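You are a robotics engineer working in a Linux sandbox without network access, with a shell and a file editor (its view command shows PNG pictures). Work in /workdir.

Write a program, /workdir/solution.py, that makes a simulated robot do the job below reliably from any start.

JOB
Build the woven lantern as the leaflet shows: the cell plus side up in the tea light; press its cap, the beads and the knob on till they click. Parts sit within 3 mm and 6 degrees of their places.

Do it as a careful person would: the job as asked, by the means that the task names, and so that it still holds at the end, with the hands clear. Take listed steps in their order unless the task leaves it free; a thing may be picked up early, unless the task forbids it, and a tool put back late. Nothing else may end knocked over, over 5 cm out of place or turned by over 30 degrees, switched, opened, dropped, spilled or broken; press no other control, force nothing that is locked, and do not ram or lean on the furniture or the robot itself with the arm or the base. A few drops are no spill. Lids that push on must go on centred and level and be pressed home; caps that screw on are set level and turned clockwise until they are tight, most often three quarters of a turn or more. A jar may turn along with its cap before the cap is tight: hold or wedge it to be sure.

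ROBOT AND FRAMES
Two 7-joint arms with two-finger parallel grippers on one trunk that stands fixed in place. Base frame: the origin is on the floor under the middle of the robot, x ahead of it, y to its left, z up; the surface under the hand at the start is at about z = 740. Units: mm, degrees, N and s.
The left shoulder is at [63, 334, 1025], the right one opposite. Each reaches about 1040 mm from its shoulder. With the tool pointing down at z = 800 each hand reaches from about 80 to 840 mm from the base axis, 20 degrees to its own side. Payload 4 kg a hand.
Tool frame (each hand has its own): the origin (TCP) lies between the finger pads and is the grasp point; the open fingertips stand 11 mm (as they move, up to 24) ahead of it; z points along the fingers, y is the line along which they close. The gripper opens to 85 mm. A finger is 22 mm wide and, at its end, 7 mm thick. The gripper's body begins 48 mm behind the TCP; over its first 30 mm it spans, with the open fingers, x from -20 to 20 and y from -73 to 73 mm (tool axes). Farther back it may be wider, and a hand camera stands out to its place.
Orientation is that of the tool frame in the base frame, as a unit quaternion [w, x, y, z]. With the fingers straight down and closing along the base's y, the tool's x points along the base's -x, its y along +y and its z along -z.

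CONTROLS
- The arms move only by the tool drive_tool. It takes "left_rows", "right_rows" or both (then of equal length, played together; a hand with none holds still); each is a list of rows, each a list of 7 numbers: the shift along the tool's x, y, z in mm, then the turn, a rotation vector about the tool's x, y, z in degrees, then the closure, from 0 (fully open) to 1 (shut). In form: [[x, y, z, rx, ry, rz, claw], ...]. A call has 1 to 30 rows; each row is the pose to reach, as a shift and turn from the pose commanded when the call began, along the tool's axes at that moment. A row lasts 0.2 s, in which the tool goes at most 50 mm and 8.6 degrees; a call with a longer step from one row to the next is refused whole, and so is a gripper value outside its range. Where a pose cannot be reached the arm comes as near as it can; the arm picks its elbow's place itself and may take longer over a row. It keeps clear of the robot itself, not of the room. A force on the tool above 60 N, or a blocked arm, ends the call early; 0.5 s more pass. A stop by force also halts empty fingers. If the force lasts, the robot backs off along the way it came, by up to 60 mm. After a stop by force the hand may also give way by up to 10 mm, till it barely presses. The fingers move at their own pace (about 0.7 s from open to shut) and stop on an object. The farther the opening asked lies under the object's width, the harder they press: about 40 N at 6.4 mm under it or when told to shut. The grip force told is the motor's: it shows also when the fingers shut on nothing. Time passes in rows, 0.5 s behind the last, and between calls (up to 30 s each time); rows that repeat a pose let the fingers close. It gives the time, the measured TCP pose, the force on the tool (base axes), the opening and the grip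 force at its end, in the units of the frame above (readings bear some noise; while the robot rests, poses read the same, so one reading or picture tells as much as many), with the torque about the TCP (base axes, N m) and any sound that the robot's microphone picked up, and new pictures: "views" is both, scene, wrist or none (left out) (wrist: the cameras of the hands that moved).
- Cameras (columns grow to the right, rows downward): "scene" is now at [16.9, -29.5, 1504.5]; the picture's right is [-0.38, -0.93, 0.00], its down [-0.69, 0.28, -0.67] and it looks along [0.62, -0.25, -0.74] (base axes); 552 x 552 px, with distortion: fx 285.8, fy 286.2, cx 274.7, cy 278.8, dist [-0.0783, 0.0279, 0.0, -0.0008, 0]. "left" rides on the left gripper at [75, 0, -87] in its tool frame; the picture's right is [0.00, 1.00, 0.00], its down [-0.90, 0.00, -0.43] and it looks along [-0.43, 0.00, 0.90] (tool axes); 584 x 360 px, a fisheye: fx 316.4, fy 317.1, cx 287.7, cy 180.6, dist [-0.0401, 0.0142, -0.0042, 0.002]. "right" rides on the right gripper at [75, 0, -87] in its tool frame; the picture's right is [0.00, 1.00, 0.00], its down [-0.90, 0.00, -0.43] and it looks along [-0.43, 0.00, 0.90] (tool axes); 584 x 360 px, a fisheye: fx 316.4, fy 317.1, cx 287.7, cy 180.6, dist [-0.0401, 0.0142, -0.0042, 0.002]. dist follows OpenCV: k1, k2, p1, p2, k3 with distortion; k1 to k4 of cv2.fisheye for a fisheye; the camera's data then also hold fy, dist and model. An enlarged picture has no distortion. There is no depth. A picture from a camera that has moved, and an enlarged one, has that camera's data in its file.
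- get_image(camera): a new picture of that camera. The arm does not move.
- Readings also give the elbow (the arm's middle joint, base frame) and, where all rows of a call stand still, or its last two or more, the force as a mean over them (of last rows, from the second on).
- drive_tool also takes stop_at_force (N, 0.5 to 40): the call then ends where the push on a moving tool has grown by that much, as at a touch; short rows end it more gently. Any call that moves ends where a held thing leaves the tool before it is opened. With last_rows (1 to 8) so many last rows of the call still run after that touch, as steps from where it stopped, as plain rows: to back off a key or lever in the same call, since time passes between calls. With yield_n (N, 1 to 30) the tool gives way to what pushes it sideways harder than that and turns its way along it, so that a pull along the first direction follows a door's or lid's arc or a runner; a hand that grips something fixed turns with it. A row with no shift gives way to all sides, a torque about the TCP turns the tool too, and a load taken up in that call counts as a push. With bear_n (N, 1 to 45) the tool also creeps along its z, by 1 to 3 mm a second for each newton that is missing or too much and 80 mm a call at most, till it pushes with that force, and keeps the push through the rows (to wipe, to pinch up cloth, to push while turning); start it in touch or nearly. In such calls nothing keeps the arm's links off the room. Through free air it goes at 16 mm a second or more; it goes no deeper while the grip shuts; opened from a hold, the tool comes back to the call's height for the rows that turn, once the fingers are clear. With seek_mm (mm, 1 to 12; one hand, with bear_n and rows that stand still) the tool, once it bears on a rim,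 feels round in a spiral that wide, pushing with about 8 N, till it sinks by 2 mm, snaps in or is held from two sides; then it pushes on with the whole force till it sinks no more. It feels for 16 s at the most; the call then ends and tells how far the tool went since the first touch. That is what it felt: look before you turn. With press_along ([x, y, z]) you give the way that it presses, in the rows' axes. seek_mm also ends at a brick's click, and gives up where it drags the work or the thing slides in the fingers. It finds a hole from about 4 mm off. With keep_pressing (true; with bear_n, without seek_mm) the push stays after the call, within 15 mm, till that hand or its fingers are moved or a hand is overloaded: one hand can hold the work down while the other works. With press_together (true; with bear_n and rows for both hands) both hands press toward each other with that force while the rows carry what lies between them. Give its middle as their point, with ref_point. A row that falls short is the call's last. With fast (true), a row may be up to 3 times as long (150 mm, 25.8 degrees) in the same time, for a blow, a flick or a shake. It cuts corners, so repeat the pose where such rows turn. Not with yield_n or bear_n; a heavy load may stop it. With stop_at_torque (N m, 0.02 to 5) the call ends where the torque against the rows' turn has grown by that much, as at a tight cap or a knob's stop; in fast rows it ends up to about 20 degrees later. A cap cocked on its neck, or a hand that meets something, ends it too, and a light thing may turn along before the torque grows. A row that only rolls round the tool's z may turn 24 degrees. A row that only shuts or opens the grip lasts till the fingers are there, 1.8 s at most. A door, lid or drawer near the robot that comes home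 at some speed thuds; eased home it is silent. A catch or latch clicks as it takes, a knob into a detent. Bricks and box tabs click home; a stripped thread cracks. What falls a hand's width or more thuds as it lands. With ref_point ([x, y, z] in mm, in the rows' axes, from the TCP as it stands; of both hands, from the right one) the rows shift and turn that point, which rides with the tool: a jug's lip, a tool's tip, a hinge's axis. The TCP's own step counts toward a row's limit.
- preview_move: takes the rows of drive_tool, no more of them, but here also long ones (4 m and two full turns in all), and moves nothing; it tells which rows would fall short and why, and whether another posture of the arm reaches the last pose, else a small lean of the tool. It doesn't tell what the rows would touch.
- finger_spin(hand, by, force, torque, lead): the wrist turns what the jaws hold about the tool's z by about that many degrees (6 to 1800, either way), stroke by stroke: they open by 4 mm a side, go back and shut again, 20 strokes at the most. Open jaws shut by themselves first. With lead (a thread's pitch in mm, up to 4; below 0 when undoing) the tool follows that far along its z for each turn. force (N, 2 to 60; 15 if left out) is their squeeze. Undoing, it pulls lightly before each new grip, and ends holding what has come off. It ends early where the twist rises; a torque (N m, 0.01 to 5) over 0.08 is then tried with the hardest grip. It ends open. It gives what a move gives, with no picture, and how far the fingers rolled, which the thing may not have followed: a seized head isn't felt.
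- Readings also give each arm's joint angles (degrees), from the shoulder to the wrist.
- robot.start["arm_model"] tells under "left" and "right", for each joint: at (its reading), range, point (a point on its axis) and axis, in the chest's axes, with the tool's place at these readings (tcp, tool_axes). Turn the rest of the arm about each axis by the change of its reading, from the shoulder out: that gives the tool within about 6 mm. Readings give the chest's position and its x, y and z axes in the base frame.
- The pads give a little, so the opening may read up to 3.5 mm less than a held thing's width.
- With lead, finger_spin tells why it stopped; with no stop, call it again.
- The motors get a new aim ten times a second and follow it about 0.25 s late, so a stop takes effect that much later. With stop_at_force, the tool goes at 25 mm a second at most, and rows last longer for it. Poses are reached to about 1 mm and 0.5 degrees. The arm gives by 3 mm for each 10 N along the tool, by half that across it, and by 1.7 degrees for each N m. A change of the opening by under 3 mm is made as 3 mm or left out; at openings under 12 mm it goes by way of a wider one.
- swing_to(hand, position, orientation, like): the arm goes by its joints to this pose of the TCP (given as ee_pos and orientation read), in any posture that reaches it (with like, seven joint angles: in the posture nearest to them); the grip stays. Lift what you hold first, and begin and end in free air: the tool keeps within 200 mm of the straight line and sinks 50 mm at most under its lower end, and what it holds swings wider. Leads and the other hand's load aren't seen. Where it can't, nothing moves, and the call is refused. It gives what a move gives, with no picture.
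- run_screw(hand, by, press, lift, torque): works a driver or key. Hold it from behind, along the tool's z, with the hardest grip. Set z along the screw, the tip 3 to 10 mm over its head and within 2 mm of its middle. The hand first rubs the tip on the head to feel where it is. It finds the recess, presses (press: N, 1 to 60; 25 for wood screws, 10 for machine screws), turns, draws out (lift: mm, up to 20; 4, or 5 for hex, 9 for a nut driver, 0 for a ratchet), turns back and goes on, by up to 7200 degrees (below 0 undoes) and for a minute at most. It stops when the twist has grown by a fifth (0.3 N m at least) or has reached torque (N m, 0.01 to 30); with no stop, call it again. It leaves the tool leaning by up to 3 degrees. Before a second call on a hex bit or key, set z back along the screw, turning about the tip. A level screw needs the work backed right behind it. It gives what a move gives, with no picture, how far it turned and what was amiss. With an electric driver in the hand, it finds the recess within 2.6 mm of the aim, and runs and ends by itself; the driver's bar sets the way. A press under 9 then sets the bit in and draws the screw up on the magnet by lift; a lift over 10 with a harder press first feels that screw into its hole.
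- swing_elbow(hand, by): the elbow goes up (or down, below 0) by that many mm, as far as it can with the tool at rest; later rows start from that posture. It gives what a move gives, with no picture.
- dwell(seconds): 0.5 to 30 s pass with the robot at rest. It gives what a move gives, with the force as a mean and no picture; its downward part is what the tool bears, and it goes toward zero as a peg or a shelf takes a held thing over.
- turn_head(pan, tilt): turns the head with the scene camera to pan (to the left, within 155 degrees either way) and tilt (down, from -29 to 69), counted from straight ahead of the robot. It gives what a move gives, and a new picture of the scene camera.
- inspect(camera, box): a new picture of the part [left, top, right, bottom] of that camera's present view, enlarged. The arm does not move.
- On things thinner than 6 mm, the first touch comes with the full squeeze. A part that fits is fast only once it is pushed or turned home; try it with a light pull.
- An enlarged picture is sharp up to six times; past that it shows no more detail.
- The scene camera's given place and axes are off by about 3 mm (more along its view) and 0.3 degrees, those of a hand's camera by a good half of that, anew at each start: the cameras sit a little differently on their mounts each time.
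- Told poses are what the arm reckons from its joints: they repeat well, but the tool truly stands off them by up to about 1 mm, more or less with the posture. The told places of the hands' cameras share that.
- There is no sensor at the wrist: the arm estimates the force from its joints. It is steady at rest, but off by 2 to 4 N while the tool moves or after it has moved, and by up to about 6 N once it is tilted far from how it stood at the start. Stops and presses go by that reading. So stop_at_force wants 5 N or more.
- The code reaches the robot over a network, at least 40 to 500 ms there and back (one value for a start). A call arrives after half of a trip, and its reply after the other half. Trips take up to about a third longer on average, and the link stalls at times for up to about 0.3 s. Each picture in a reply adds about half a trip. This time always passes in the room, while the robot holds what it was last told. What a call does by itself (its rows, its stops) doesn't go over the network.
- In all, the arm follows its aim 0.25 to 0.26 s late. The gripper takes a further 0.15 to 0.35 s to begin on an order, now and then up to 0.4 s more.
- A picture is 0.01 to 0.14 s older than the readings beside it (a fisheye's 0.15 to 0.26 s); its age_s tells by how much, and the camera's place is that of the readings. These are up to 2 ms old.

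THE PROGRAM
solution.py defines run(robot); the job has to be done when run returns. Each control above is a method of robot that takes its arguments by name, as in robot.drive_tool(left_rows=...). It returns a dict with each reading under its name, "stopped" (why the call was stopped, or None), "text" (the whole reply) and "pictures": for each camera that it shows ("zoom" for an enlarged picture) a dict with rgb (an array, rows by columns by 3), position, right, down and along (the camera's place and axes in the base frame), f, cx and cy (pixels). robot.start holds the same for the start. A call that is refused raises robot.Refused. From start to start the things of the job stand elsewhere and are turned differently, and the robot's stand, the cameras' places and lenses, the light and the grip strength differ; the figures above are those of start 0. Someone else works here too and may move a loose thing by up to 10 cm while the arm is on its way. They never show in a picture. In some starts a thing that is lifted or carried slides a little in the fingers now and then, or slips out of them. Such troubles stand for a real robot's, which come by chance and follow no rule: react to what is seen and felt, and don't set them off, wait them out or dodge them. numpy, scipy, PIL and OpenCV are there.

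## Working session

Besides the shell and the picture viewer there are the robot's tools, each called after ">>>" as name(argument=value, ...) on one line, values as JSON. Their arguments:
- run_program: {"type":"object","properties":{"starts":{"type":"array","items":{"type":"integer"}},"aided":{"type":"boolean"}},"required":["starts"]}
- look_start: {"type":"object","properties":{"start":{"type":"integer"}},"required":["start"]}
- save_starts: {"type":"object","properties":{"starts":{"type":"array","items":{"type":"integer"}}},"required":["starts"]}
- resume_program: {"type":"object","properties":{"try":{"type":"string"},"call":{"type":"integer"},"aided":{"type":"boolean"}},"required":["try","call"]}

Start 0 reads:
time: 0.0
left_ee_pos: [540.0, -64.8, 1071.7]
left_orientation: [0.0, -0.001, 1.0, 0.0]
left_contact_force: [0.0, 0.0, 0.0]
left_moment: [0.0, 0.0, 0.0]
left_width: 85.3
left_gripper_force: 0.1
left_joint angles: [40.2, 48.9, 3.9, 26.4, -3.1, 104.7, 141.5]
left_elbow: [305.9, 128.9, 1301.0]
right_ee_pos: [384.4, -524.4, 1025.7]
right_orientation: [0.0, 0.001, 1.0, 0.0]
right_contact_force: [0.0, 0.0, 0.0]
right_moment: [0.0, 0.0, 0.0]
right_width: 85.3
right_gripper_force: 0.0
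right_joint angles: [-4.6, 11.7, 32.6, 98.8, -6.6, 71.4, -141.3]
right_elbow: [147.9, -343.1, 1436.1]
chest position: [0.1, -0.1, 1024.9]
chest axes: [[1.0, 0.0004, 0.0], [-0.0004, 1.0, 0.0], [0.0, 0.0, 1.0]]
head pan, tilt: [-22.0, 48.1]
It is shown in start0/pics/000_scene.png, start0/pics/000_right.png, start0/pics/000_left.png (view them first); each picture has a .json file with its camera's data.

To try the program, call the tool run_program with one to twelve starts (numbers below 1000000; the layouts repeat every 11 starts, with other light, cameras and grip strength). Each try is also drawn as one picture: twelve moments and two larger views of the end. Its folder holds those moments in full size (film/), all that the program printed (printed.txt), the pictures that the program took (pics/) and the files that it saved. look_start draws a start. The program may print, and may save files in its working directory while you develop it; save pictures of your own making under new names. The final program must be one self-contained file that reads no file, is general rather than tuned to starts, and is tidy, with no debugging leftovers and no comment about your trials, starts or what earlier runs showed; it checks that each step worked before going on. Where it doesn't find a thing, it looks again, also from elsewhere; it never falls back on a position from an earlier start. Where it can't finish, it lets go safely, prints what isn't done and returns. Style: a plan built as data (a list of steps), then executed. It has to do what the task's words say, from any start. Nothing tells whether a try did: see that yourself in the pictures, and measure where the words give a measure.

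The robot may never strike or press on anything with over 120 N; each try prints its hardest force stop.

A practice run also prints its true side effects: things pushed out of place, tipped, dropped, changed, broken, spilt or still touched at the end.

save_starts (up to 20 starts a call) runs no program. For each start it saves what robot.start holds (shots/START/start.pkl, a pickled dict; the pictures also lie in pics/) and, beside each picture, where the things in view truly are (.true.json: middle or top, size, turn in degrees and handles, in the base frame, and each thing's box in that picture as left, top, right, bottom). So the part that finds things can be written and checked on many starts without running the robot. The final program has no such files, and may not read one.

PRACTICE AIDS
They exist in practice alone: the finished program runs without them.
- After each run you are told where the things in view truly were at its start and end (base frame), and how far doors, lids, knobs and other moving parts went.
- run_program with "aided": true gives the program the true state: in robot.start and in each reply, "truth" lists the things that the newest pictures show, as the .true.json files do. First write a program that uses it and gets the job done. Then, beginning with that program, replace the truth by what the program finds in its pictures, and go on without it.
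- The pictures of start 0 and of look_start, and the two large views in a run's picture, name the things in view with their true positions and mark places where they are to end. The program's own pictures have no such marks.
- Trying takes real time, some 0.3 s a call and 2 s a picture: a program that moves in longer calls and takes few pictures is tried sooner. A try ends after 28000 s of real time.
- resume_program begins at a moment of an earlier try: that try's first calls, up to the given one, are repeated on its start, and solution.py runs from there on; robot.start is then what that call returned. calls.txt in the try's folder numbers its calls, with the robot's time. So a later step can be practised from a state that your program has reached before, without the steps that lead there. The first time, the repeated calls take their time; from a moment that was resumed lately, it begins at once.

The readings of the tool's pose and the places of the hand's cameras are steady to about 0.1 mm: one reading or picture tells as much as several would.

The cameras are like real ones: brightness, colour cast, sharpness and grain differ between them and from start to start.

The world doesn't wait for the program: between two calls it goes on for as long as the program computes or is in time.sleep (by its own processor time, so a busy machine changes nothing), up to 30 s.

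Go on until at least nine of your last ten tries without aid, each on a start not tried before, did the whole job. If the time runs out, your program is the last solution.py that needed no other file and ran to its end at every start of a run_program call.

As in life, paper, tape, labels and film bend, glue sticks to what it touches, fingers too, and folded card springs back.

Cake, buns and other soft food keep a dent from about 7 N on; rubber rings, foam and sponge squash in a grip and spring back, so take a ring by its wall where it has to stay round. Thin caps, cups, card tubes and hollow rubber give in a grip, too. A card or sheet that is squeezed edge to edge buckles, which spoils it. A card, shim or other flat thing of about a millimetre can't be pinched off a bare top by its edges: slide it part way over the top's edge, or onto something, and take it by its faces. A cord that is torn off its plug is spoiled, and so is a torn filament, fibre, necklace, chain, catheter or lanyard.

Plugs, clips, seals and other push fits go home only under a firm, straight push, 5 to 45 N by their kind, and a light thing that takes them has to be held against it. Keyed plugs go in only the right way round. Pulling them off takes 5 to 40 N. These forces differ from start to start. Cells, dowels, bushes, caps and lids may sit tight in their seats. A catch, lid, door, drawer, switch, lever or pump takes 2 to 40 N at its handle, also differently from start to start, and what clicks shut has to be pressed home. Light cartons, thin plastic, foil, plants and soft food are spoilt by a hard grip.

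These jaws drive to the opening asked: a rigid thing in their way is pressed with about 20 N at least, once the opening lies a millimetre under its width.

```bash
cd /workdir; ls -laR . | head -60; nproc; free -g; python3 -V
```

```text
.:
total 16
drwxr-xr-x  4 agent agent 4096 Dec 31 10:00 .
drwxr-xr-x 22 root  root  4096 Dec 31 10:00 ..
drwxr-xr-x  2 agent agent 4096 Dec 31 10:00 pics
drwxr-xr-x  3 agent agent 4096 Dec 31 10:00 start0

./pics:
total 8
drwxr-xr-x 2 agent agent 4096 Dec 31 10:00 .
drwxr-xr-x 4 agent agent 4096 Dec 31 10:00 ..

./start0:
total 12
drwxr-xr-x 3 agent agent 4096 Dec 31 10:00 .
drwxr-xr-x 4 agent agent 4096 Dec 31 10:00 ..
drwxr-xr-x 2 agent agent 4096 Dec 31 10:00 pics

./start0/pics:
total 1080
drwxr-xr-x 2 agent agent   4096 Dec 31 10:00 .
drwxr-xr-x 3 agent agent   4096 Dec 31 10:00 ..
-rw-r--r-- 1 agent agent    269 Jan  1  1970 000_left.json
-rw-r--r-- 1 agent agent 320157 Jan  1  1970 000_left.png
-rw-r--r-- 1 agent agent    269 Jan  1  1970 000_right.json
-rw-r--r-- 1 agent agent 305307 Jan  1  1970 000_right.png
-rw-r--r-- 1 agent agent    268 Jan  1  1970 000_scene.json
-rw-r--r-- 1 agent agent 452548 Jan  1  1970 000_scene.png
2
               total        used        free      shared  buff/cache   available
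Mem:               3           0           3           0           0           3
Swap:              0           0           0
Python 3.13.15
```

View /workdir/start0/pics/000_scene.png

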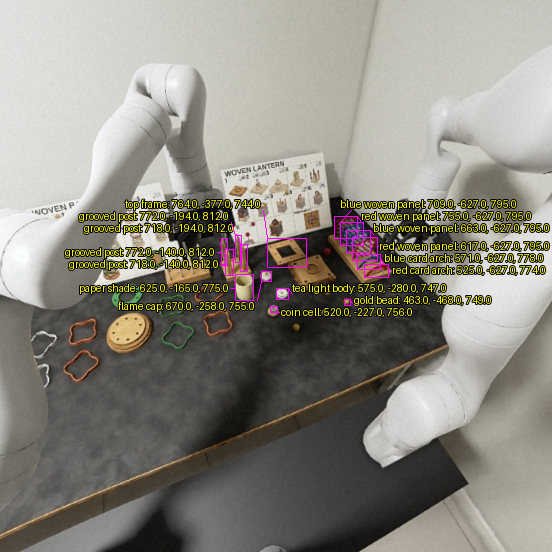

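View /workdir/start0/pics/000_right.png

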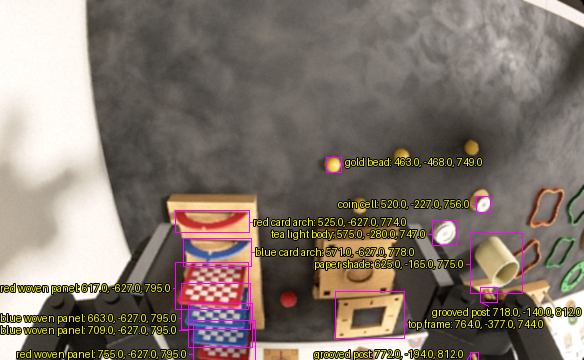

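View /workdir/start0/pics/000_left.png

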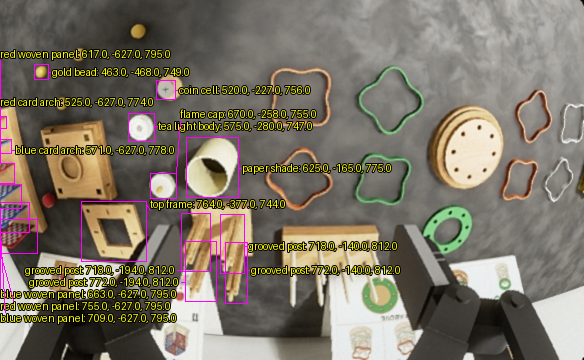

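>>> save_starts(starts=[0,1,2,3,4,5,6,7,8,9,10])

```text
shots/0: start.pkl, pics/000_scene.true.json, pics/000_right.true.json, pics/000_left.true.json
shots/1: start.pkl, pics/000_scene.true.json, pics/000_right.true.json, pics/000_left.true.json
shots/2: start.pkl, pics/000_scene.true.json, pics/000_right.true.json, pics/000_left.true.json
shots/3: start.pkl, pics/000_scene.true.json, pics/000_right.true.json, pics/000_left.true.json
shots/4: start.pkl, pics/000_scene.true.json, pics/000_right.true.json, pics/000_left.true.json
shots/5: start.pkl, pics/000_scene.true.json, pics/000_right.true.json, pics/000_left.true.json
shots/6: start.pkl, pics/000_scene.true.json, pics/000_right.true.json, pics/000_left.true.json
shots/7: start.pkl, pics/000_scene.true.json, pics/000_right.true.json, pics/000_left.true.json
shots/8: start.pkl, pics/000_scene.true.json, pics/000_right.true.json, pics/000_left.true.json
shots/9: start.pkl, pics/000_scene.true.json, pics/000_right.true.json, pics/000_left.true.json
shots/10: start.pkl, pics/000_scene.true.json, pics/000_right.true.json, pics/000_left.true.json
```

```bash
cd /workdir; cat start0/pics/*.json; ls -R shots | head -40; cat shots/0/pics/*scene.true.json
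```

```text
{"position": [463.5, -64.5, 1158.5], "right": [-0.0023, 1.0, -0.0013], "down": [0.9019, 0.0027, 0.432], "along": [0.432, -0.0002, -0.9019], "f": 316.4, "cx": 287.7, "cy": 180.6, "fy": 317.1, "dist": [-0.0401, 0.0142, -0.0042, 0.002], "model": "fisheye", "age_s": 0.165}{"position": [310.0, -524.3, 1112.7], "right": [0.0002, 1.0, -0.0012], "down": [0.9019, 0.0003, 0.432], "along": [0.432, -0.0012, -0.9018], "f": 316.4, "cx": 287.7, "cy": 180.6, "fy": 317.1, "dist": [-0.0401, 0.0142, -0.0042, 0.002], "model": "fisheye", "age_s": 0.177}{"position": [16.9, -29.5, 1504.5], "right": [-0.375, -0.927, 0.0], "down": [-0.69, 0.2791, -0.6678], "along": [0.6191, -0.2504, -0.7443], "f": 285.8, "cx": 274.7, "cy": 278.8, "fy": 286.2, "dist": [-0.0783, 0.0279, 0.0, -0.0008, 0], "model": "radial", "age_s": 0.093}shots:
0
1
10
2
3
4
5
6
7
8
9

shots/0:
pics
start.pkl

shots/0/pics:
000_left.json
000_left.png
000_left.true.json
000_right.json
000_right.png
000_right.true.json
000_scene.json
000_scene.png
000_scene.true.json

shots/1:
pics
start.pkl

shots/1/pics:
000_left.json
000_left.png
000_left.true.json
000_right.json
000_right.png
000_right.true.json
000_scene.json
{"time_s": 0.0, "things": [{"name": "tea light body", "centre": [575.0, -280.0, 747.0], "size": [38.0, 38.0, 14.0], "yaw": -9.0, "tilt": 0, "foot_top_z": [740.0, 754.0], "box": [276, 288, 288, 299]}, {"name": "coin cell", "centre": [520.0, -227.0, 756.0], "size": [24.0, 24.0, 5.0], "yaw": -90.0, "tilt": 0, "foot_top_z": [754.0, 759.0], "box": [270, 306, 277, 312]}, {"name": "paper shade", "centre": [625.0, -165.0, 775.0], "size": [57.0, 57.0, 70.0], "yaw": -63.0, "tilt": 0, "foot_top_z": [740.0, 810.0], "box": [235, 274, 253, 300]}, {"name": "grooved post", "centre": [718.0, -140.0, 812.0], "size": [14.0, 14.0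, 132.0], "yaw": -90.0, "tilt": 0, "foot_top_z": [746.0, 878.0], "box": [225, 249, 233, 275]}, {"name": "grooved post", "centre": [772.0, -140.0, 812.0], "size": [14.0, 14.0, 132.0], "yaw": -90.0, "tilt": 0, "foot_top_z": [746.0, 878.0], "box": [221, 238, 227, 265]}, {"name": "grooved post", "centre": [718.0, -194.0, 812.0], "size": [14.0, 14.0, 132.0], "yaw": -90.0, "tilt": 0, "foot_top_z": [746.0, 878.0], "box": [240, 244, 247, 271]}, {"name": "grooved post", "centre": [772.0, -194.0, 812.0], "size": [14.0, 14.0, 132.0], "yaw": -90.0, "tilt": 0, "foot_top_z": [746.0, 878.0], "box": [235, 235, 241, 262]}, {"name": "red woven panel", "centre": [617.0, -627.0, 795.0], "size": [85.0, 2.0, 100.0], "yaw": -90.0, "tilt": 1, "foot_top_z": [745.0, 845.0], "box": [352, 237, 377, 260]}, {"name": "blue woven panel", "centre": [663.0, -627.0, 795.0], "size": [85.0, 2.0, 100.0], "yaw": -90.0, "tilt": 1, "foot_top_z": [745.0, 845.0], "box": [346, 230, 370, 252]}, {"name": "red woven panel", "centre": [755.0, -627.0, 795.0], "size": [85.0, 2.0, 100.0], "yaw": -90.0, "tilt": 1, "foot_top_z": [745.0, 845.0], "box": [334, 216, 357, 238]}, {"name": "blue woven panel", "centre": [709.0, -627.0, 795.0], "size": [85.0, 2.0, 100.0], "yaw": -90.0, "tilt": 1, "foot_top_z": [745.0, 845.0], "box": [340, 222, 363, 245]}, {"name": "top frame", "centre": [764.0, -377.0, 744.0], "size": [116.0, 116.0, 8.0], "yaw": 2.0, "tilt": 0, "foot_top_z": [740.0, 748.0], "box": [267, 238, 306, 267]}, {"name": "red card arch", "centre": [525.0, -627.0, 774.0], "size": [102.0, 3.0, 57.0], "yaw": -90.0, "tilt": 0, "foot_top_z": [745.0, 802.0], "box": [364, 264, 388, 277]}, {"name": "blue card arch", "centre": [571.0, -627.0, 778.0], "size": [102.0, 3.0, 67.0], "yaw": -90.0, "tilt": 0, "foot_top_z": [745.0, 812.0],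 "box": [357, 254, 380, 269]}, {"name": "flame cap", "centre": [670.0, -258.0, 755.0], "size": [39.0, 39.0, 31.0], "yaw": -49.0, "tilt": 0, "foot_top_z": [740.0, 771.0], "box": [261, 271, 271, 281]}, {"name": "gold bead", "centre": [463.0, -468.0, 749.0], "size": [19.0, 19.0, 17.0], "yaw": -97.0, "tilt": 0, "foot_top_z": [740.0, 757.0], "box": [344, 299, 350, 305]}]}
```

```bash
cd /workdir; cat > /tmp/a.py <<'E'
import json,pickle,glob
for s in range(11):
    d=pickle.load(open(f'shots/{s}/start.pkl','rb'))
    if s==0:
        for k,v in d.items():
            if k!='pictures': print(k,':',v)
        print({k:(v if k!='rgb' else v.shape) for k,v in d['pictures']['scene'].items()})
    th={}
    for f in glob.glob(f'shots/{s}/pics/*.true.json'):
        for t in json.load(open(f))['things']:
            th[(t['name'],tuple(t['centre']))]=t
    print('---',s,d['left_ee_pos'],d['left_orientation'],d['right_ee_pos'],d['right_orientation'],d['head pan, tilt'],d['pictures']['scene']['position'])
    for k,t in sorted(th.items()):
        print('  ',t['name'],t['centre'],t['size'],t['yaw'],t['tilt'],t['foot_top_z'],{a:b for a,b in t.items() if a not in('name','centre','size','yaw','tilt','foot_top_z','box')})
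E
python3 /tmp/a.py
```

```text
stopped : None
text : time: 0.0
left_ee_pos: [540.0, -64.8, 1071.7]
left_orientation: [0.0, -0.001, 1.0, 0.0]
left_contact_force: [0.0, 0.0, 0.0]
left_moment: [0.0, 0.0, 0.0]
left_width: 85.3
left_gripper_force: 0.1
left_joint angles: [40.2, 48.9, 3.9, 26.4, -3.1, 104.7, 141.5]
left_elbow: [305.9, 128.9, 1301.0]
right_ee_pos: [384.4, -524.4, 1025.7]
right_orientation: [0.0, 0.001, 1.0, 0.0]
right_contact_force: [0.0, 0.0, 0.0]
right_moment: [0.0, 0.0, 0.0]
right_width: 85.3
right_gripper_force: 0.0
right_joint angles: [-4.6, 11.7, 32.6, 98.8, -6.6, 71.4, -141.3]
right_elbow: [147.9, -343.1, 1436.1]
chest position: [0.1, -0.1, 1024.9]
chest axes: [[1.0, 0.0004, 0.0], [-0.0004, 1.0, 0.0], [0.0, 0.0, 1.0]]
head pan, tilt: [-22.0, 48.1]
time : 0.0
left_ee_pos : [540.0, -64.8, 1071.7]
left_orientation : [0.0, -0.001, 1.0, 0.0]
left_contact_force : [0.0, 0.0, 0.0]
left_moment : [0.0, 0.0, 0.0]
left_width : 85.3
left_gripper_force : 0.1
left_joint angles : [40.2, 48.9, 3.9, 26.4, -3.1, 104.7, 141.5]
left_elbow : [305.9, 128.9, 1301.0]
right_ee_pos : [384.4, -524.4, 1025.7]
right_orientation : [0.0, 0.001, 1.0, 0.0]
right_contact_force : [0.0, 0.0, 0.0]
right_moment : [0.0, 0.0, 0.0]
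right_width : 85.3
right_gripper_force : 0.0
right_joint angles : [-4.6, 11.7, 32.6, 98.8, -6.6, 71.4, -141.3]
right_elbow : [147.9, -343.1, 1436.1]
chest position : [0.1, -0.1, 1024.9]
chest axes : [[1.0, 0.0004, 0.0], [-0.0004, 1.0, 0.0], [0.0, 0.0, 1.0]]
head pan, tilt : [-22.0, 48.1]
arm_model : {'left': {'at': [40.22, 48.85, 3.93, 26.44, -3.06, 104.71, 141.52], 'range': [[-175.0, 175.0], [-126.0, 126.0], [-175.0, 175.0], [2.0, 145.0], [-175.0, 175.0], [-117.0, 117.0], [-175.0, 175.0]], 'point': [[60.0, 330.0, -128.4], [63.5, 334.1, 0.0], [188.6, 236.7, 138.4], [305.6, 129.4, 276.5], [459.7, -0.9, 329.3], [539.8, -64.7, 356.3], [539.8, -64.9, 188.8]], 'axis': [[0.0, 0.0, -1.0], [0.6457, 0.7636, 0.0], [0.575, -0.4862, 0.658], [0.6098, 0.7909, 0.0516], [0.7577, -0.6008, 0.2547], [0.6213, 0.7836, 0.0], [0.0007, -0.0005, -1.0]], 'slides': [False, False, False, False, False, False, False], 'tcp': [539.9, -65.0, 46.8], 'tool_axes': [[-1.0, -0.0012, -0.0007], [-0.0012, 1.0, -0.0005], [0.0007, -0.0005, -1.0]]}, 'right': {'at': [-4.61, 11.66, 32.55, 98.84, -6.6, 71.37, -141.34], 'range': [[-175.0, 175.0], [-126.0, 126.0], [-175.0, 175.0], [2.0, 145.0], [-175.0, 175.0], [-117.0, 117.0], [-175.0, 175.0]], 'point': [[60.0, -330.0, -128.4], [59.6, -335.4, 0.0], [101.5, -345.1, 206.0], [147.6, -343.5, 411.4], [305.5, -462.0, 344.2], [383.9, -524.7, 310.4], [384.1, -524.6, 143.0]], 'axis': [[0.0, 0.0, 1.0], [0.0804, 0.9968, 0.0], [-0.2015, 0.0163, -0.9794], [0.593, 0.7978, -0.1088], [-0.7393, 0.5931, 0.3189], [0.6258, 0.78, 0.0002], [-0.0006, 0.0003, 1.0]], 'slides': [False, False, False, False, False, False, False], 'tcp': [384.2, -524.6, 0.9], 'tool_axes': [[-1.0, 0.0014, -0.0006], [0.0014, 1.0, -0.0003], [0.0006, -0.0003, -1.0]]}}
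{'position': array([  16.9,  -29.5, 1504.5]), 'right': array([-0.375, -0.927,  0.   ]), 'down': array([-0.69  ,  0.2791, -0.6678]), 'along': array([ 0.6191, -0.2504, -0.7443]), 'f': 285.8, 'cx': 274.7, 'cy': 278.8, 'fy': 286.2, 'dist': array([-0.0783,  0.0279,  0.    , -0.0008,  0.    ]), 'model': 'radial', 'age_s': 0.093, 'rgb': (552, 552, 3)}
--- 0 [540.0, -64.8, 1071.7] [0.0, -0.001, 1.0, 0.0] [384.4, -524.4, 1025.7] [0.0, 0.001, 1.0, 0.0] [-22.0, 48.1] [  16.9  -29.5 1504.5]
   blue card arch [571.0, -627.0, 778.0] [102.0, 3.0, 67.0] -90.0 0 [745.0, 812.0] {}
   blue woven panel [663.0, -627.0, 795.0] [85.0, 2.0, 100.0] -90.0 1 [745.0, 845.0] {}
   blue woven panel [709.0, -627.0, 795.0] [85.0, 2.0, 100.0] -90.0 1 [745.0, 845.0] {}
   coin cell [520.0, -227.0, 756.0] [24.0, 24.0, 5.0] -90.0 0 [754.0, 759.0] {}
   flame cap [670.0, -258.0, 755.0] [39.0, 39.0, 31.0] -49.0 0 [740.0, 771.0] {}
   gold bead [463.0, -468.0, 749.0] [19.0, 19.0, 17.0] -97.0 0 [740.0, 757.0] {}
   grooved post [718.0, -194.0, 812.0] [14.0, 14.0, 132.0] -90.0 0 [746.0, 878.0] {}
   grooved post [718.0, -140.0, 812.0] [14.0, 14.0, 132.0] -90.0 0 [746.0, 878.0] {}
   grooved post [772.0, -194.0, 812.0] [14.0, 14.0, 132.0] -90.0 0 [746.0, 878.0] {}
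   grooved post [772.0, -140.0, 812.0] [14.0, 14.0, 132.0] -90.0 0 [746.0, 878.0] {}
   paper shade [625.0, -165.0, 775.0] [57.0, 57.0, 70.0] -63.0 0 [740.0, 810.0] {}
   red card arch [525.0, -627.0, 774.0] [102.0, 3.0, 57.0] -90.0 0 [745.0, 802.0] {}
   red woven panel [617.0, -627.0, 795.0] [85.0, 2.0, 100.0] -90.0 1 [745.0, 845.0] {}
   red woven panel [755.0, -627.0, 795.0] [85.0, 2.0, 100.0] -90.0 1 [745.0, 845.0] {}
   tea light body [575.0, -280.0, 747.0] [38.0, 38.0, 14.0] -9.0 0 [740.0, 754.0] {}
   top frame [764.0, -377.0, 744.0] [116.0, 116.0, 8.0] 2.0 0 [740.0, 748.0] {}
--- 1 [372.5, -51.0, 1020.3] [0.0, 0.0, 1.0, 0.0] [497.2, -564.6, 1010.0] [0.0, 0.0, 1.0, 0.0] [-32.5, 47.7] [  10.7  -42.4 1505. ]
   blue card arch [571.0, -677.0, 778.0] [102.0, 3.0, 67.0] -90.0 0 [745.0, 812.0] {}
   blue woven panel [662.0, -678.0, 795.0] [85.0, 2.0, 100.0] -90.0 1 [745.0, 845.0] {}
   blue woven panel [708.0, -677.0, 795.0] [85.0, 2.0, 100.0] -90.0 1 [745.0, 845.0] {}
   coin cell [520.0, -277.0, 756.0] [24.0, 24.0, 5.0] -90.0 0 [754.0, 759.0] {}
   flame cap [457.0, -297.0, 755.0] [39.0, 39.0, 31.0] 105.0 0 [740.0, 771.0] {}
   gold bead [603.0, -326.0, 749.0] [19.0, 19.0, 17.0] -35.0 0 [740.0, 757.0] {}
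   grooved post [718.0, -245.0, 812.0] [14.0, 14.0, 132.0] -90.0 0 [746.0, 878.0] {}
   grooved post [718.0, -191.0, 812.0] [14.0, 14.0, 132.0] -90.0 0 [746.0, 878.0] {}
   grooved post [772.0, -245.0, 812.0] [14.0, 14.0, 132.0] -90.0 0 [746.0, 878.0] {}
   grooved post [772.0, -191.0, 812.0] [14.0, 14.0, 132.0] -90.0 0 [746.0, 878.0] {}
   paper shade [638.0, -217.0, 775.0] [57.0, 57.0, 70.0] 109.0 0 [740.0, 810.0] {}
   red card arch [525.0, -677.0, 774.0] [102.0, 3.0, 57.0] -90.0 0 [745.0, 802.0] {}
   red woven panel [616.0, -677.0, 795.0] [85.0, 2.0, 100.0] -90.0 1 [745.0, 845.0] {}
   red woven panel [754.0, -677.0, 795.0] [85.0, 2.0, 100.0] -90.0 1 [745.0, 845.0] {}
   tea light body [383.0, -488.0, 747.0] [38.0, 38.0, 14.0] 124.0 0 [740.0, 754.0] {}
   top frame [772.0, -465.0, 744.0] [116.0, 116.0, 8.0] -87.0 0 [740.0, 748.0] {}
--- 2 [451.3, -85.6, 1066.9] [-0.001, -0.002, 1.0, -0.001] [384.1, -530.2, 1035.6] [0.0, 0.0, 1.0, 0.0] [-27.4, 52.3] [  10.5  -34.4 1498.9]
   blue card arch [571.0, -627.0, 778.0] [102.0, 3.0, 67.0] -90.0 0 [745.0, 812.0] {}
   blue woven panel [662.0, -628.0, 795.0] [85.0, 2.0, 100.0] -90.0 1 [745.0, 845.0] {}
   blue woven panel [708.0, -627.0, 795.0] [85.0, 2.0, 100.0] -90.0 1 [745.0, 845.0] {}
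   coin cell [520.0, -227.0, 756.0] [24.0, 24.0, 5.0] -90.0 0 [754.0, 759.0] {}
   flame cap [642.0, -211.0, 755.0] [39.0, 39.0, 31.0] 73.0 0 [740.0, 771.0] {}
   gold bead [466.0, -277.0, 749.0] [19.0, 19.0, 17.0] -25.0 0 [740.0, 757.0] {}
   grooved post [718.0, -195.0, 812.0] [14.0, 14.0, 132.0] -90.0 0 [746.0, 878.0] {}
   grooved post [718.0, -141.0, 812.0] [14.0, 14.0, 132.0] -90.0 0 [746.0, 878.0] {}
   grooved post [772.0, -195.0, 812.0] [14.0, 14.0, 132.0] -90.0 0 [746.0, 878.0] {}
   grooved post [772.0, -141.0, 812.0] [14.0, 14.0, 132.0] -90.0 0 [746.0, 878.0] {}
   paper shade [426.0, -375.0, 775.0] [57.0, 57.0, 70.0] 24.0 0 [740.0, 810.0] {}
   red card arch [525.0, -627.0, 774.0] [102.0, 3.0, 57.0] -90.0 0 [745.0, 802.0] {}
   red woven panel [616.0, -627.0, 795.0] [85.0, 2.0, 100.0] -90.0 1 [745.0, 845.0] {}
   red woven panel [754.0, -627.0, 795.0] [85.0, 2.0, 100.0] -90.0 1 [745.0, 845.0] {}
   tea light body [484.0, -157.0, 747.0] [38.0, 38.0, 14.0] 40.0 0 [740.0, 754.0] {}
   top frame [777.0, -398.0, 744.0] [116.0, 116.0, 8.0] -87.0 0 [740.0, 748.0] {}
--- 3 [375.4, -13.9, 1003.7] [0.0, 0.001, 1.0, 0.0] [482.2, -577.7, 998.9] [0.0, 0.0, 1.0, 0.0] [-29.0, 50.0] [  11.4  -37.4 1502. ]
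   blue card arch [571.0, -627.0, 778.0] [102.0, 3.0, 67.0] -90.0 0 [745.0, 812.0] {}
   blue woven panel [662.0, -628.0, 795.0] [85.0, 2.0, 100.0] -90.0 1 [745.0, 845.0] {}
   blue woven panel [708.0, -627.0, 795.0] [85.0, 2.0, 100.0] -90.0 1 [745.0, 845.0] {}
   coin cell [520.0, -227.0, 756.0] [24.0, 24.0, 5.0] -90.0 0 [754.0, 759.0] {}
   flame cap [489.0, -166.0, 755.0] [39.0, 39.0, 31.0] 83.0 0 [740.0, 771.0] {}
   gold bead [493.0, -373.0, 749.0] [19.0, 19.0, 17.0] -122.0 0 [740.0, 757.0] {}
   grooved post [718.0, -195.0, 812.0] [14.0, 14.0, 132.0] -90.0 0 [746.0, 878.0] {}
   grooved post [718.0, -141.0, 812.0] [14.0, 14.0, 132.0] -90.0 0 [746.0, 878.0] {}
   grooved post [772.0, -195.0, 812.0] [14.0, 14.0, 132.0] -90.0 0 [746.0, 878.0] {}
   grooved post [772.0, -141.0, 812.0] [14.0, 14.0, 132.0] -90.0 0 [746.0, 878.0] {}
   paper shade [640.0, -211.0, 775.0] [57.0, 57.0, 70.0] -71.0 0 [740.0, 810.0] {}
   red card arch [525.0, -627.0, 774.0] [102.0, 3.0, 57.0] -90.0 0 [745.0, 802.0] {}
   red woven panel [616.0, -627.0, 795.0] [85.0, 2.0, 100.0] -90.0 1 [745.0, 845.0] {}
   red woven panel [754.0, -627.0, 795.0] [85.0, 2.0, 100.0] -90.0 1 [745.0, 845.0] {}
   tea light body [572.0, -309.0, 747.0] [38.0, 38.0, 14.0] -95.0 0 [740.0, 754.0] {}
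   top frame [755.0, -481.0, 744.0] [116.0, 116.0, 8.0] 161.0 0 [740.0, 748.0] {}
--- 4 [540.3, -57.2, 1074.3] [0.0, -0.001, 1.0, 0.0] [352.9, -483.1, 1015.5] [0.0, -0.001, 1.0, 0.0] [-30.8, 44.1] [  14.4  -42.  1510.2]
   blue card arch [571.0, -627.0, 778.0] [102.0, 3.0, 67.0] -90.0 0 [745.0, 812.0] {}
   blue woven panel [663.0, -627.0, 795.0] [85.0, 2.0, 100.0] -90.0 1 [745.0, 845.0] {}
   blue woven panel [709.0, -627.0, 795.0] [85.0, 2.0, 100.0] -90.0 1 [745.0, 845.0] {}
   coin cell [520.0, -227.0, 756.0] [24.0, 24.0, 5.0] -90.0 0 [754.0, 759.0] {}
   flame cap [421.0, -413.0, 755.0] [39.0, 39.0, 31.0] -121.0 0 [740.0, 771.0] {}
   gold bead [738.0, -96.0, 749.0] [19.0, 19.0, 17.0] 79.0 0 [740.0, 757.0] {}
   grooved post [718.0, -194.0, 812.0] [14.0, 14.0, 132.0] -90.0 0 [746.0, 878.0] {}
   grooved post [718.0, -140.0, 812.0] [14.0, 14.0, 132.0] -90.0 0 [746.0, 878.0] {}
   grooved post [772.0, -194.0, 812.0] [14.0, 14.0, 132.0] -90.0 0 [746.0, 878.0] {}
   grooved post [772.0, -140.0, 812.0] [14.0, 14.0, 132.0] -90.0 0 [746.0, 878.0] {}
   paper shade [723.0, -254.0, 775.0] [57.0, 57.0, 70.0] 70.0 0 [740.0, 810.0] {}
   red card arch [525.0, -627.0, 774.0] [102.0, 3.0, 57.0] -90.0 0 [745.0, 802.0] {}
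   red woven panel [617.0, -627.0, 795.0] [85.0, 2.0, 100.0] -90.0 1 [745.0, 845.0] {}
   red woven panel [755.0, -627.0, 795.0] [85.0, 2.0, 100.0] -90.0 1 [745.0, 845.0] {}
   tea light body [578.0, -257.0, 747.0] [38.0, 38.0, 14.0] 85.0 0 [740.0, 754.0] {}
   top frame [771.0, -367.0, 744.0] [116.0, 116.0, 8.0] -86.0 0 [740.0, 748.0] {}
--- 5 [375.3, -18.1, 1021.0] [0.0, 0.0, 1.0, 0.0] [362.8, -543.4, 1039.0] [0.001, -0.001, 1.0, -0.001] [-32.7, 52.6] [   6.8  -40.2 1498.5]
   blue card arch [571.0, -627.0, 778.0] [102.0, 3.0, 67.0] -90.0 0 [745.0, 812.0] {}
   blue woven panel [663.0, -627.0, 795.0] [85.0, 2.0, 100.0] -90.0 1 [745.0, 845.0] {}
   blue woven panel [709.0, -627.0, 795.0] [85.0, 2.0, 100.0] -90.0 1 [745.0, 845.0] {}
   coin cell [520.0, -227.0, 756.0] [24.0, 24.0, 5.0] -90.0 0 [754.0, 759.0] {}
   flame cap [493.0, -292.0, 755.0] [39.0, 39.0, 31.0] 167.0 0 [740.0, 771.0] {}
   gold bead [487.0, -509.0, 749.0] [19.0, 19.0, 17.0] -125.0 0 [740.0, 757.0] {}
   grooved post [718.0, -194.0, 812.0] [14.0, 14.0, 132.0] -90.0 0 [746.0, 878.0] {}
   grooved post [718.0, -140.0, 812.0] [14.0, 14.0, 132.0] -90.0 0 [746.0, 878.0] {}
   grooved post [772.0, -194.0, 812.0] [14.0, 14.0, 132.0] -90.0 0 [746.0, 878.0] {}
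   grooved post [772.0, -140.0, 812.0] [14.0, 14.0, 132.0] -90.0 0 [746.0, 878.0] {}
   paper shade [343.0, -356.0, 775.0] [57.0, 57.0, 70.0] 143.0 0 [740.0, 810.0] {}
   red card arch [525.0, -627.0, 774.0] [102.0, 3.0, 57.0] -90.0 0 [745.0, 802.0] {}
   red woven panel [617.0, -627.0, 795.0] [85.0, 2.0, 100.0] -90.0 1 [745.0, 845.0] {}
   red woven panel [755.0, -627.0, 795.0] [85.0, 2.0, 100.0] -90.0 1 [745.0, 845.0] {}
   tea light body [702.0, -305.0, 747.0] [38.0, 38.0, 14.0] 15.0 0 [740.0, 754.0] {}
   top frame [775.0, -404.0, 744.0] [116.0, 116.0, 8.0] -87.0 0 [740.0, 748.0] {}
--- 6 [376.1, -4.9, 1015.0] [0.0, 0.0, 1.0, 0.0] [478.6, -580.6, 1005.0] [0.0, 0.0, 1.0, 0.0] [-28.4, 48.4] [  13.   -37.3 1504.1]
   blue card arch [571.0, -627.0, 778.0] [102.0, 3.0, 67.0] -90.0 0 [745.0, 812.0] {}
   blue woven panel [662.0, -628.0, 795.0] [85.0, 2.0, 100.0] -90.0 1 [745.0, 845.0] {}
   blue woven panel [708.0, -627.0, 795.0] [85.0, 2.0, 100.0] -90.0 1 [745.0, 845.0] {}
   coin cell [520.0, -227.0, 756.0] [24.0, 24.0, 5.0] -90.0 0 [754.0, 759.0] {}
   flame cap [669.0, -294.0, 755.0] [39.0, 39.0, 31.0] -122.0 0 [740.0, 771.0] {}
   gold bead [487.0, -476.0, 749.0] [19.0, 19.0, 17.0] -14.0 0 [740.0, 757.0] {}
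   grooved post [718.0, -195.0, 812.0] [14.0, 14.0, 132.0] -90.0 0 [746.0, 878.0] {}
   grooved post [718.0, -141.0, 812.0] [14.0, 14.0, 132.0] -90.0 0 [746.0, 878.0] {}
   grooved post [772.0, -195.0, 812.0] [14.0, 14.0, 132.0] -90.0 0 [746.0, 878.0] {}
   grooved post [772.0, -141.0, 812.0] [14.0, 14.0, 132.0] -90.0 0 [746.0, 878.0] {}
   paper shade [641.0, -211.0, 775.0] [57.0, 57.0, 70.0] -64.0 0 [740.0, 810.0] {}
   red card arch [525.0, -627.0, 774.0] [102.0, 3.0, 57.0] -90.0 0 [745.0, 802.0] {}
   red woven panel [616.0, -627.0, 795.0] [85.0, 2.0, 100.0] -90.0 1 [745.0, 845.0] {}
   red woven panel [754.0, -627.0, 795.0] [85.0, 2.0, 100.0] -90.0 1 [745.0, 845.0] {}
   tea light body [445.0, -270.0, 747.0] [38.0, 38.0, 14.0] 99.0 0 [740.0, 754.0] {}
   top frame [774.0, -412.0, 744.0] [116.0, 116.0, 8.0] -84.0 0 [740.0, 748.0] {}
--- 7 [541.8, -38.5, 1066.3] [0.0, 0.0, 1.0, 0.0] [481.6, -578.0, 1021.5] [0.0, 0.0, 1.0, 0.0] [-29.7, 49.7] [  11.1  -38.3 1502.4]
   blue card arch [571.0, -627.0, 778.0] [102.0, 3.0, 67.0] -90.0 0 [745.0, 812.0] {}
   blue woven panel [662.0, -628.0, 795.0] [85.0, 2.0, 100.0] -90.0 1 [745.0, 845.0] {}
   blue woven panel [708.0, -627.0, 795.0] [85.0, 2.0, 100.0] -90.0 1 [745.0, 845.0] {}
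   coin cell [520.0, -227.0, 756.0] [24.0, 24.0, 5.0] -90.0 0 [754.0, 759.0] {}
   flame cap [429.0, -255.0, 755.0] [39.0, 39.0, 31.0] -45.0 0 [740.0, 771.0] {}
   gold bead [656.0, -259.0, 749.0] [19.0, 19.0, 17.0] 3.0 0 [740.0, 757.0] {}
   grooved post [718.0, -195.0, 812.0] [14.0, 14.0, 132.0] -90.0 0 [746.0, 878.0] {}
   grooved post [718.0, -141.0, 812.0] [14.0, 14.0, 132.0] -90.0 0 [746.0, 878.0] {}
   grooved post [772.0, -195.0, 812.0] [14.0, 14.0, 132.0] -90.0 0 [746.0, 878.0] {}
   grooved post [772.0, -141.0, 812.0] [14.0, 14.0, 132.0] -90.0 0 [746.0, 878.0] {}
   paper shade [752.0, -268.0, 775.0] [57.0, 57.0, 70.0] 74.0 0 [740.0, 810.0] {}
   red card arch [525.0, -627.0, 774.0] [102.0, 3.0, 57.0] -90.0 0 [745.0, 802.0] {}
   red woven panel [616.0, -627.0, 795.0] [85.0, 2.0, 100.0] -90.0 1 [745.0, 845.0] {}
   red woven panel [754.0, -627.0, 795.0] [85.0, 2.0, 100.0] -90.0 1 [745.0, 845.0] {}
   tea light body [455.0, -594.0, 747.0] [38.0, 38.0, 14.0] -113.0 0 [740.0, 754.0] {}
   top frame [761.0, -438.0, 744.0] [116.0, 116.0, 8.0] -3.0 0 [740.0, 748.0] {}
--- 8 [451.0, -88.7, 1098.1] [0.0, 0.0, 1.0, 0.0] [410.8, -532.2, 1013.9] [0.0, -0.002, 1.0, -0.002] [-31.8, 49.6] [   9.8  -40.8 1502.5]
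   blue card arch [571.0, -677.0, 778.0] [102.0, 3.0, 67.0] -90.0 0 [745.0, 812.0] {}
   blue woven panel [663.0, -677.0, 795.0] [85.0, 2.0, 100.0] -90.0 1 [745.0, 845.0] {}
   blue woven panel [709.0, -677.0, 795.0] [85.0, 2.0, 100.0] -90.0 1 [745.0, 845.0] {}
   coin cell [520.0, -277.0, 756.0] [24.0, 24.0, 5.0] -90.0 0 [754.0, 759.0] {}
   flame cap [513.0, -361.0, 755.0] [39.0, 39.0, 31.0] -149.0 0 [740.0, 771.0] {}
   gold bead [408.0, -323.0, 749.0] [19.0, 19.0, 17.0] -42.0 0 [740.0, 757.0] {}
   grooved post [718.0, -244.0, 812.0] [14.0, 14.0, 132.0] -90.0 0 [746.0, 878.0] {}
   grooved post [718.0, -190.0, 812.0] [14.0, 14.0, 132.0] -90.0 0 [746.0, 878.0] {}
   grooved post [772.0, -244.0, 812.0] [14.0, 14.0, 132.0] -90.0 0 [746.0, 878.0] {}
   grooved post [772.0, -190.0, 812.0] [14.0, 14.0, 132.0] -90.0 0 [746.0, 878.0] {}
   paper shade [604.0, -234.0, 775.0] [57.0, 57.0, 70.0] -80.0 0 [740.0, 810.0] {}
   red card arch [525.0, -677.0, 774.0] [102.0, 3.0, 57.0] -90.0 0 [745.0, 802.0] {}
   red woven panel [617.0, -677.0, 795.0] [85.0, 2.0, 100.0] -90.0 1 [745.0, 845.0] {}
   red woven panel [755.0, -677.0, 795.0] [85.0, 2.0, 100.0] -90.0 1 [745.0, 845.0] {}
   tea light body [722.0, -306.0, 747.0] [38.0, 38.0, 14.0] -11.0 0 [740.0, 754.0] {}
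   top frame [777.0, -449.0, 744.0] [116.0, 116.0, 8.0] -92.0 0 [740.0, 748.0] {}
--- 9 [375.1, -30.3, 1037.2] [0.0, -0.001, 1.0, 0.0] [468.2, -588.9, 1007.3] [0.0, 0.0, 1.0, 0.0] [-29.0, 47.5] [  14.5  -39.1 1503.9]
   blue card arch [571.0, -627.0, 778.0] [102.0, 3.0, 67.0] -90.0 0 [745.0, 812.0] {}
   blue woven panel [663.0, -627.0, 795.0] [85.0, 2.0, 100.0] -90.0 1 [745.0, 845.0] {}
   blue woven panel [709.0, -627.0, 795.0] [85.0, 2.0, 100.0] -90.0 1 [745.0, 845.0] {}
   coin cell [520.0, -227.0, 756.0] [24.0, 24.0, 5.0] -90.0 0 [754.0, 759.0] {}
   flame cap [546.0, -172.0, 755.0] [39.0, 39.0, 31.0] 160.0 0 [740.0, 771.0] {}
   gold bead [512.0, -451.0, 749.0] [19.0, 19.0, 17.0] 72.0 0 [740.0, 757.0] {}
   grooved post [718.0, -194.0, 812.0] [14.0, 14.0, 132.0] -90.0 0 [746.0, 878.0] {}
   grooved post [718.0, -140.0, 812.0] [14.0, 14.0, 132.0] -90.0 0 [746.0, 878.0] {}
   grooved post [772.0, -194.0, 812.0] [14.0, 14.0, 132.0] -90.0 0 [746.0, 878.0] {}
   grooved post [772.0, -140.0, 812.0] [14.0, 14.0, 132.0] -90.0 0 [746.0, 878.0] {}
   paper shade [765.0, -318.0, 775.0] [57.0, 57.0, 70.0] 152.0 0 [740.0, 810.0] {}
   red card arch [525.0, -627.0, 774.0] [102.0, 3.0, 57.0] -90.0 0 [745.0, 802.0] {}
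   red woven panel [617.0, -627.0, 795.0] [85.0, 2.0, 100.0] -90.0 1 [745.0, 845.0] {}
   red woven panel [755.0, -627.0, 795.0] [85.0, 2.0, 100.0] -90.0 1 [745.0, 845.0] {}
   tea light body [445.0, -526.0, 747.0] [38.0, 38.0, 14.0] 82.0 0 [740.0, 754.0] {}
   top frame [759.0, -455.0, 744.0] [116.0, 116.0, 8.0] -169.0 0 [740.0, 748.0] {}
--- 10 [533.4, -100.6, 1005.2] [-0.001, 0.001, 1.0, 0.0] [496.9, -565.4, 1007.9] [0.001, 0.002, 1.0, 0.0] [-26.3, 50.5] [  12.6  -34.  1501.3]
   blue card arch [571.0, -627.0, 778.0] [102.0, 3.0, 67.0] -90.0 0 [745.0, 812.0] {}
   blue woven panel [662.0, -628.0, 795.0] [85.0, 2.0, 100.0] -90.0 1 [745.0, 845.0] {}
   blue woven panel [708.0, -627.0, 795.0] [85.0, 2.0, 100.0] -90.0 1 [745.0, 845.0] {}
   coin cell [520.0, -227.0, 756.0] [24.0, 24.0, 5.0] -90.0 0 [754.0, 759.0] {}
   flame cap [514.0, -283.0, 755.0] [39.0, 39.0, 31.0] -108.0 0 [740.0, 771.0] {}
   gold bead [593.0, -219.0, 749.0] [19.0, 19.0, 17.0] 159.0 0 [740.0, 757.0] {}
   grooved post [718.0, -195.0, 812.0] [14.0, 14.0, 132.0] -90.0 0 [746.0, 878.0] {}
   grooved post [718.0, -141.0, 812.0] [14.0, 14.0, 132.0] -90.0 0 [746.0, 878.0] {}
   grooved post [772.0, -195.0, 812.0] [14.0, 14.0, 132.0] -90.0 0 [746.0, 878.0] {}
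   grooved post [772.0, -141.0, 812.0] [14.0, 14.0, 132.0] -90.0 0 [746.0, 878.0] {}
   paper shade [765.0, -317.0, 775.0] [57.0, 57.0, 70.0] 21.0 0 [740.0, 810.0] {}
   red card arch [525.0, -627.0, 774.0] [102.0, 3.0, 57.0] -90.0 0 [745.0, 802.0] {}
   red woven panel [616.0, -627.0, 795.0] [85.0, 2.0, 100.0] -90.0 1 [745.0, 845.0] {}
   red woven panel [754.0, -627.0, 795.0] [85.0, 2.0, 100.0] -90.0 1 [745.0, 845.0] {}
   tea light body [401.0, -251.0, 747.0] [38.0, 38.0, 14.0] 68.0 0 [740.0, 754.0] {}
   top frame [768.0, -448.0, 744.0] [116.0, 116.0, 8.0] -91.0 0 [740.0, 748.0] {}
```

```bash
cd /workdir; cat > /tmp/a.py <<'E'
from PIL import Image
W=Image.new('RGB',(552*4,552*3))
for s in range(11):
    W.paste(Image.open(f'shots/{s}/pics/000_scene.png'),(552*(s%4),552*(s//4)))
W.save('/tmp/all.png')
E
python3 /tmp/a.py
```

```text
(no output)
```

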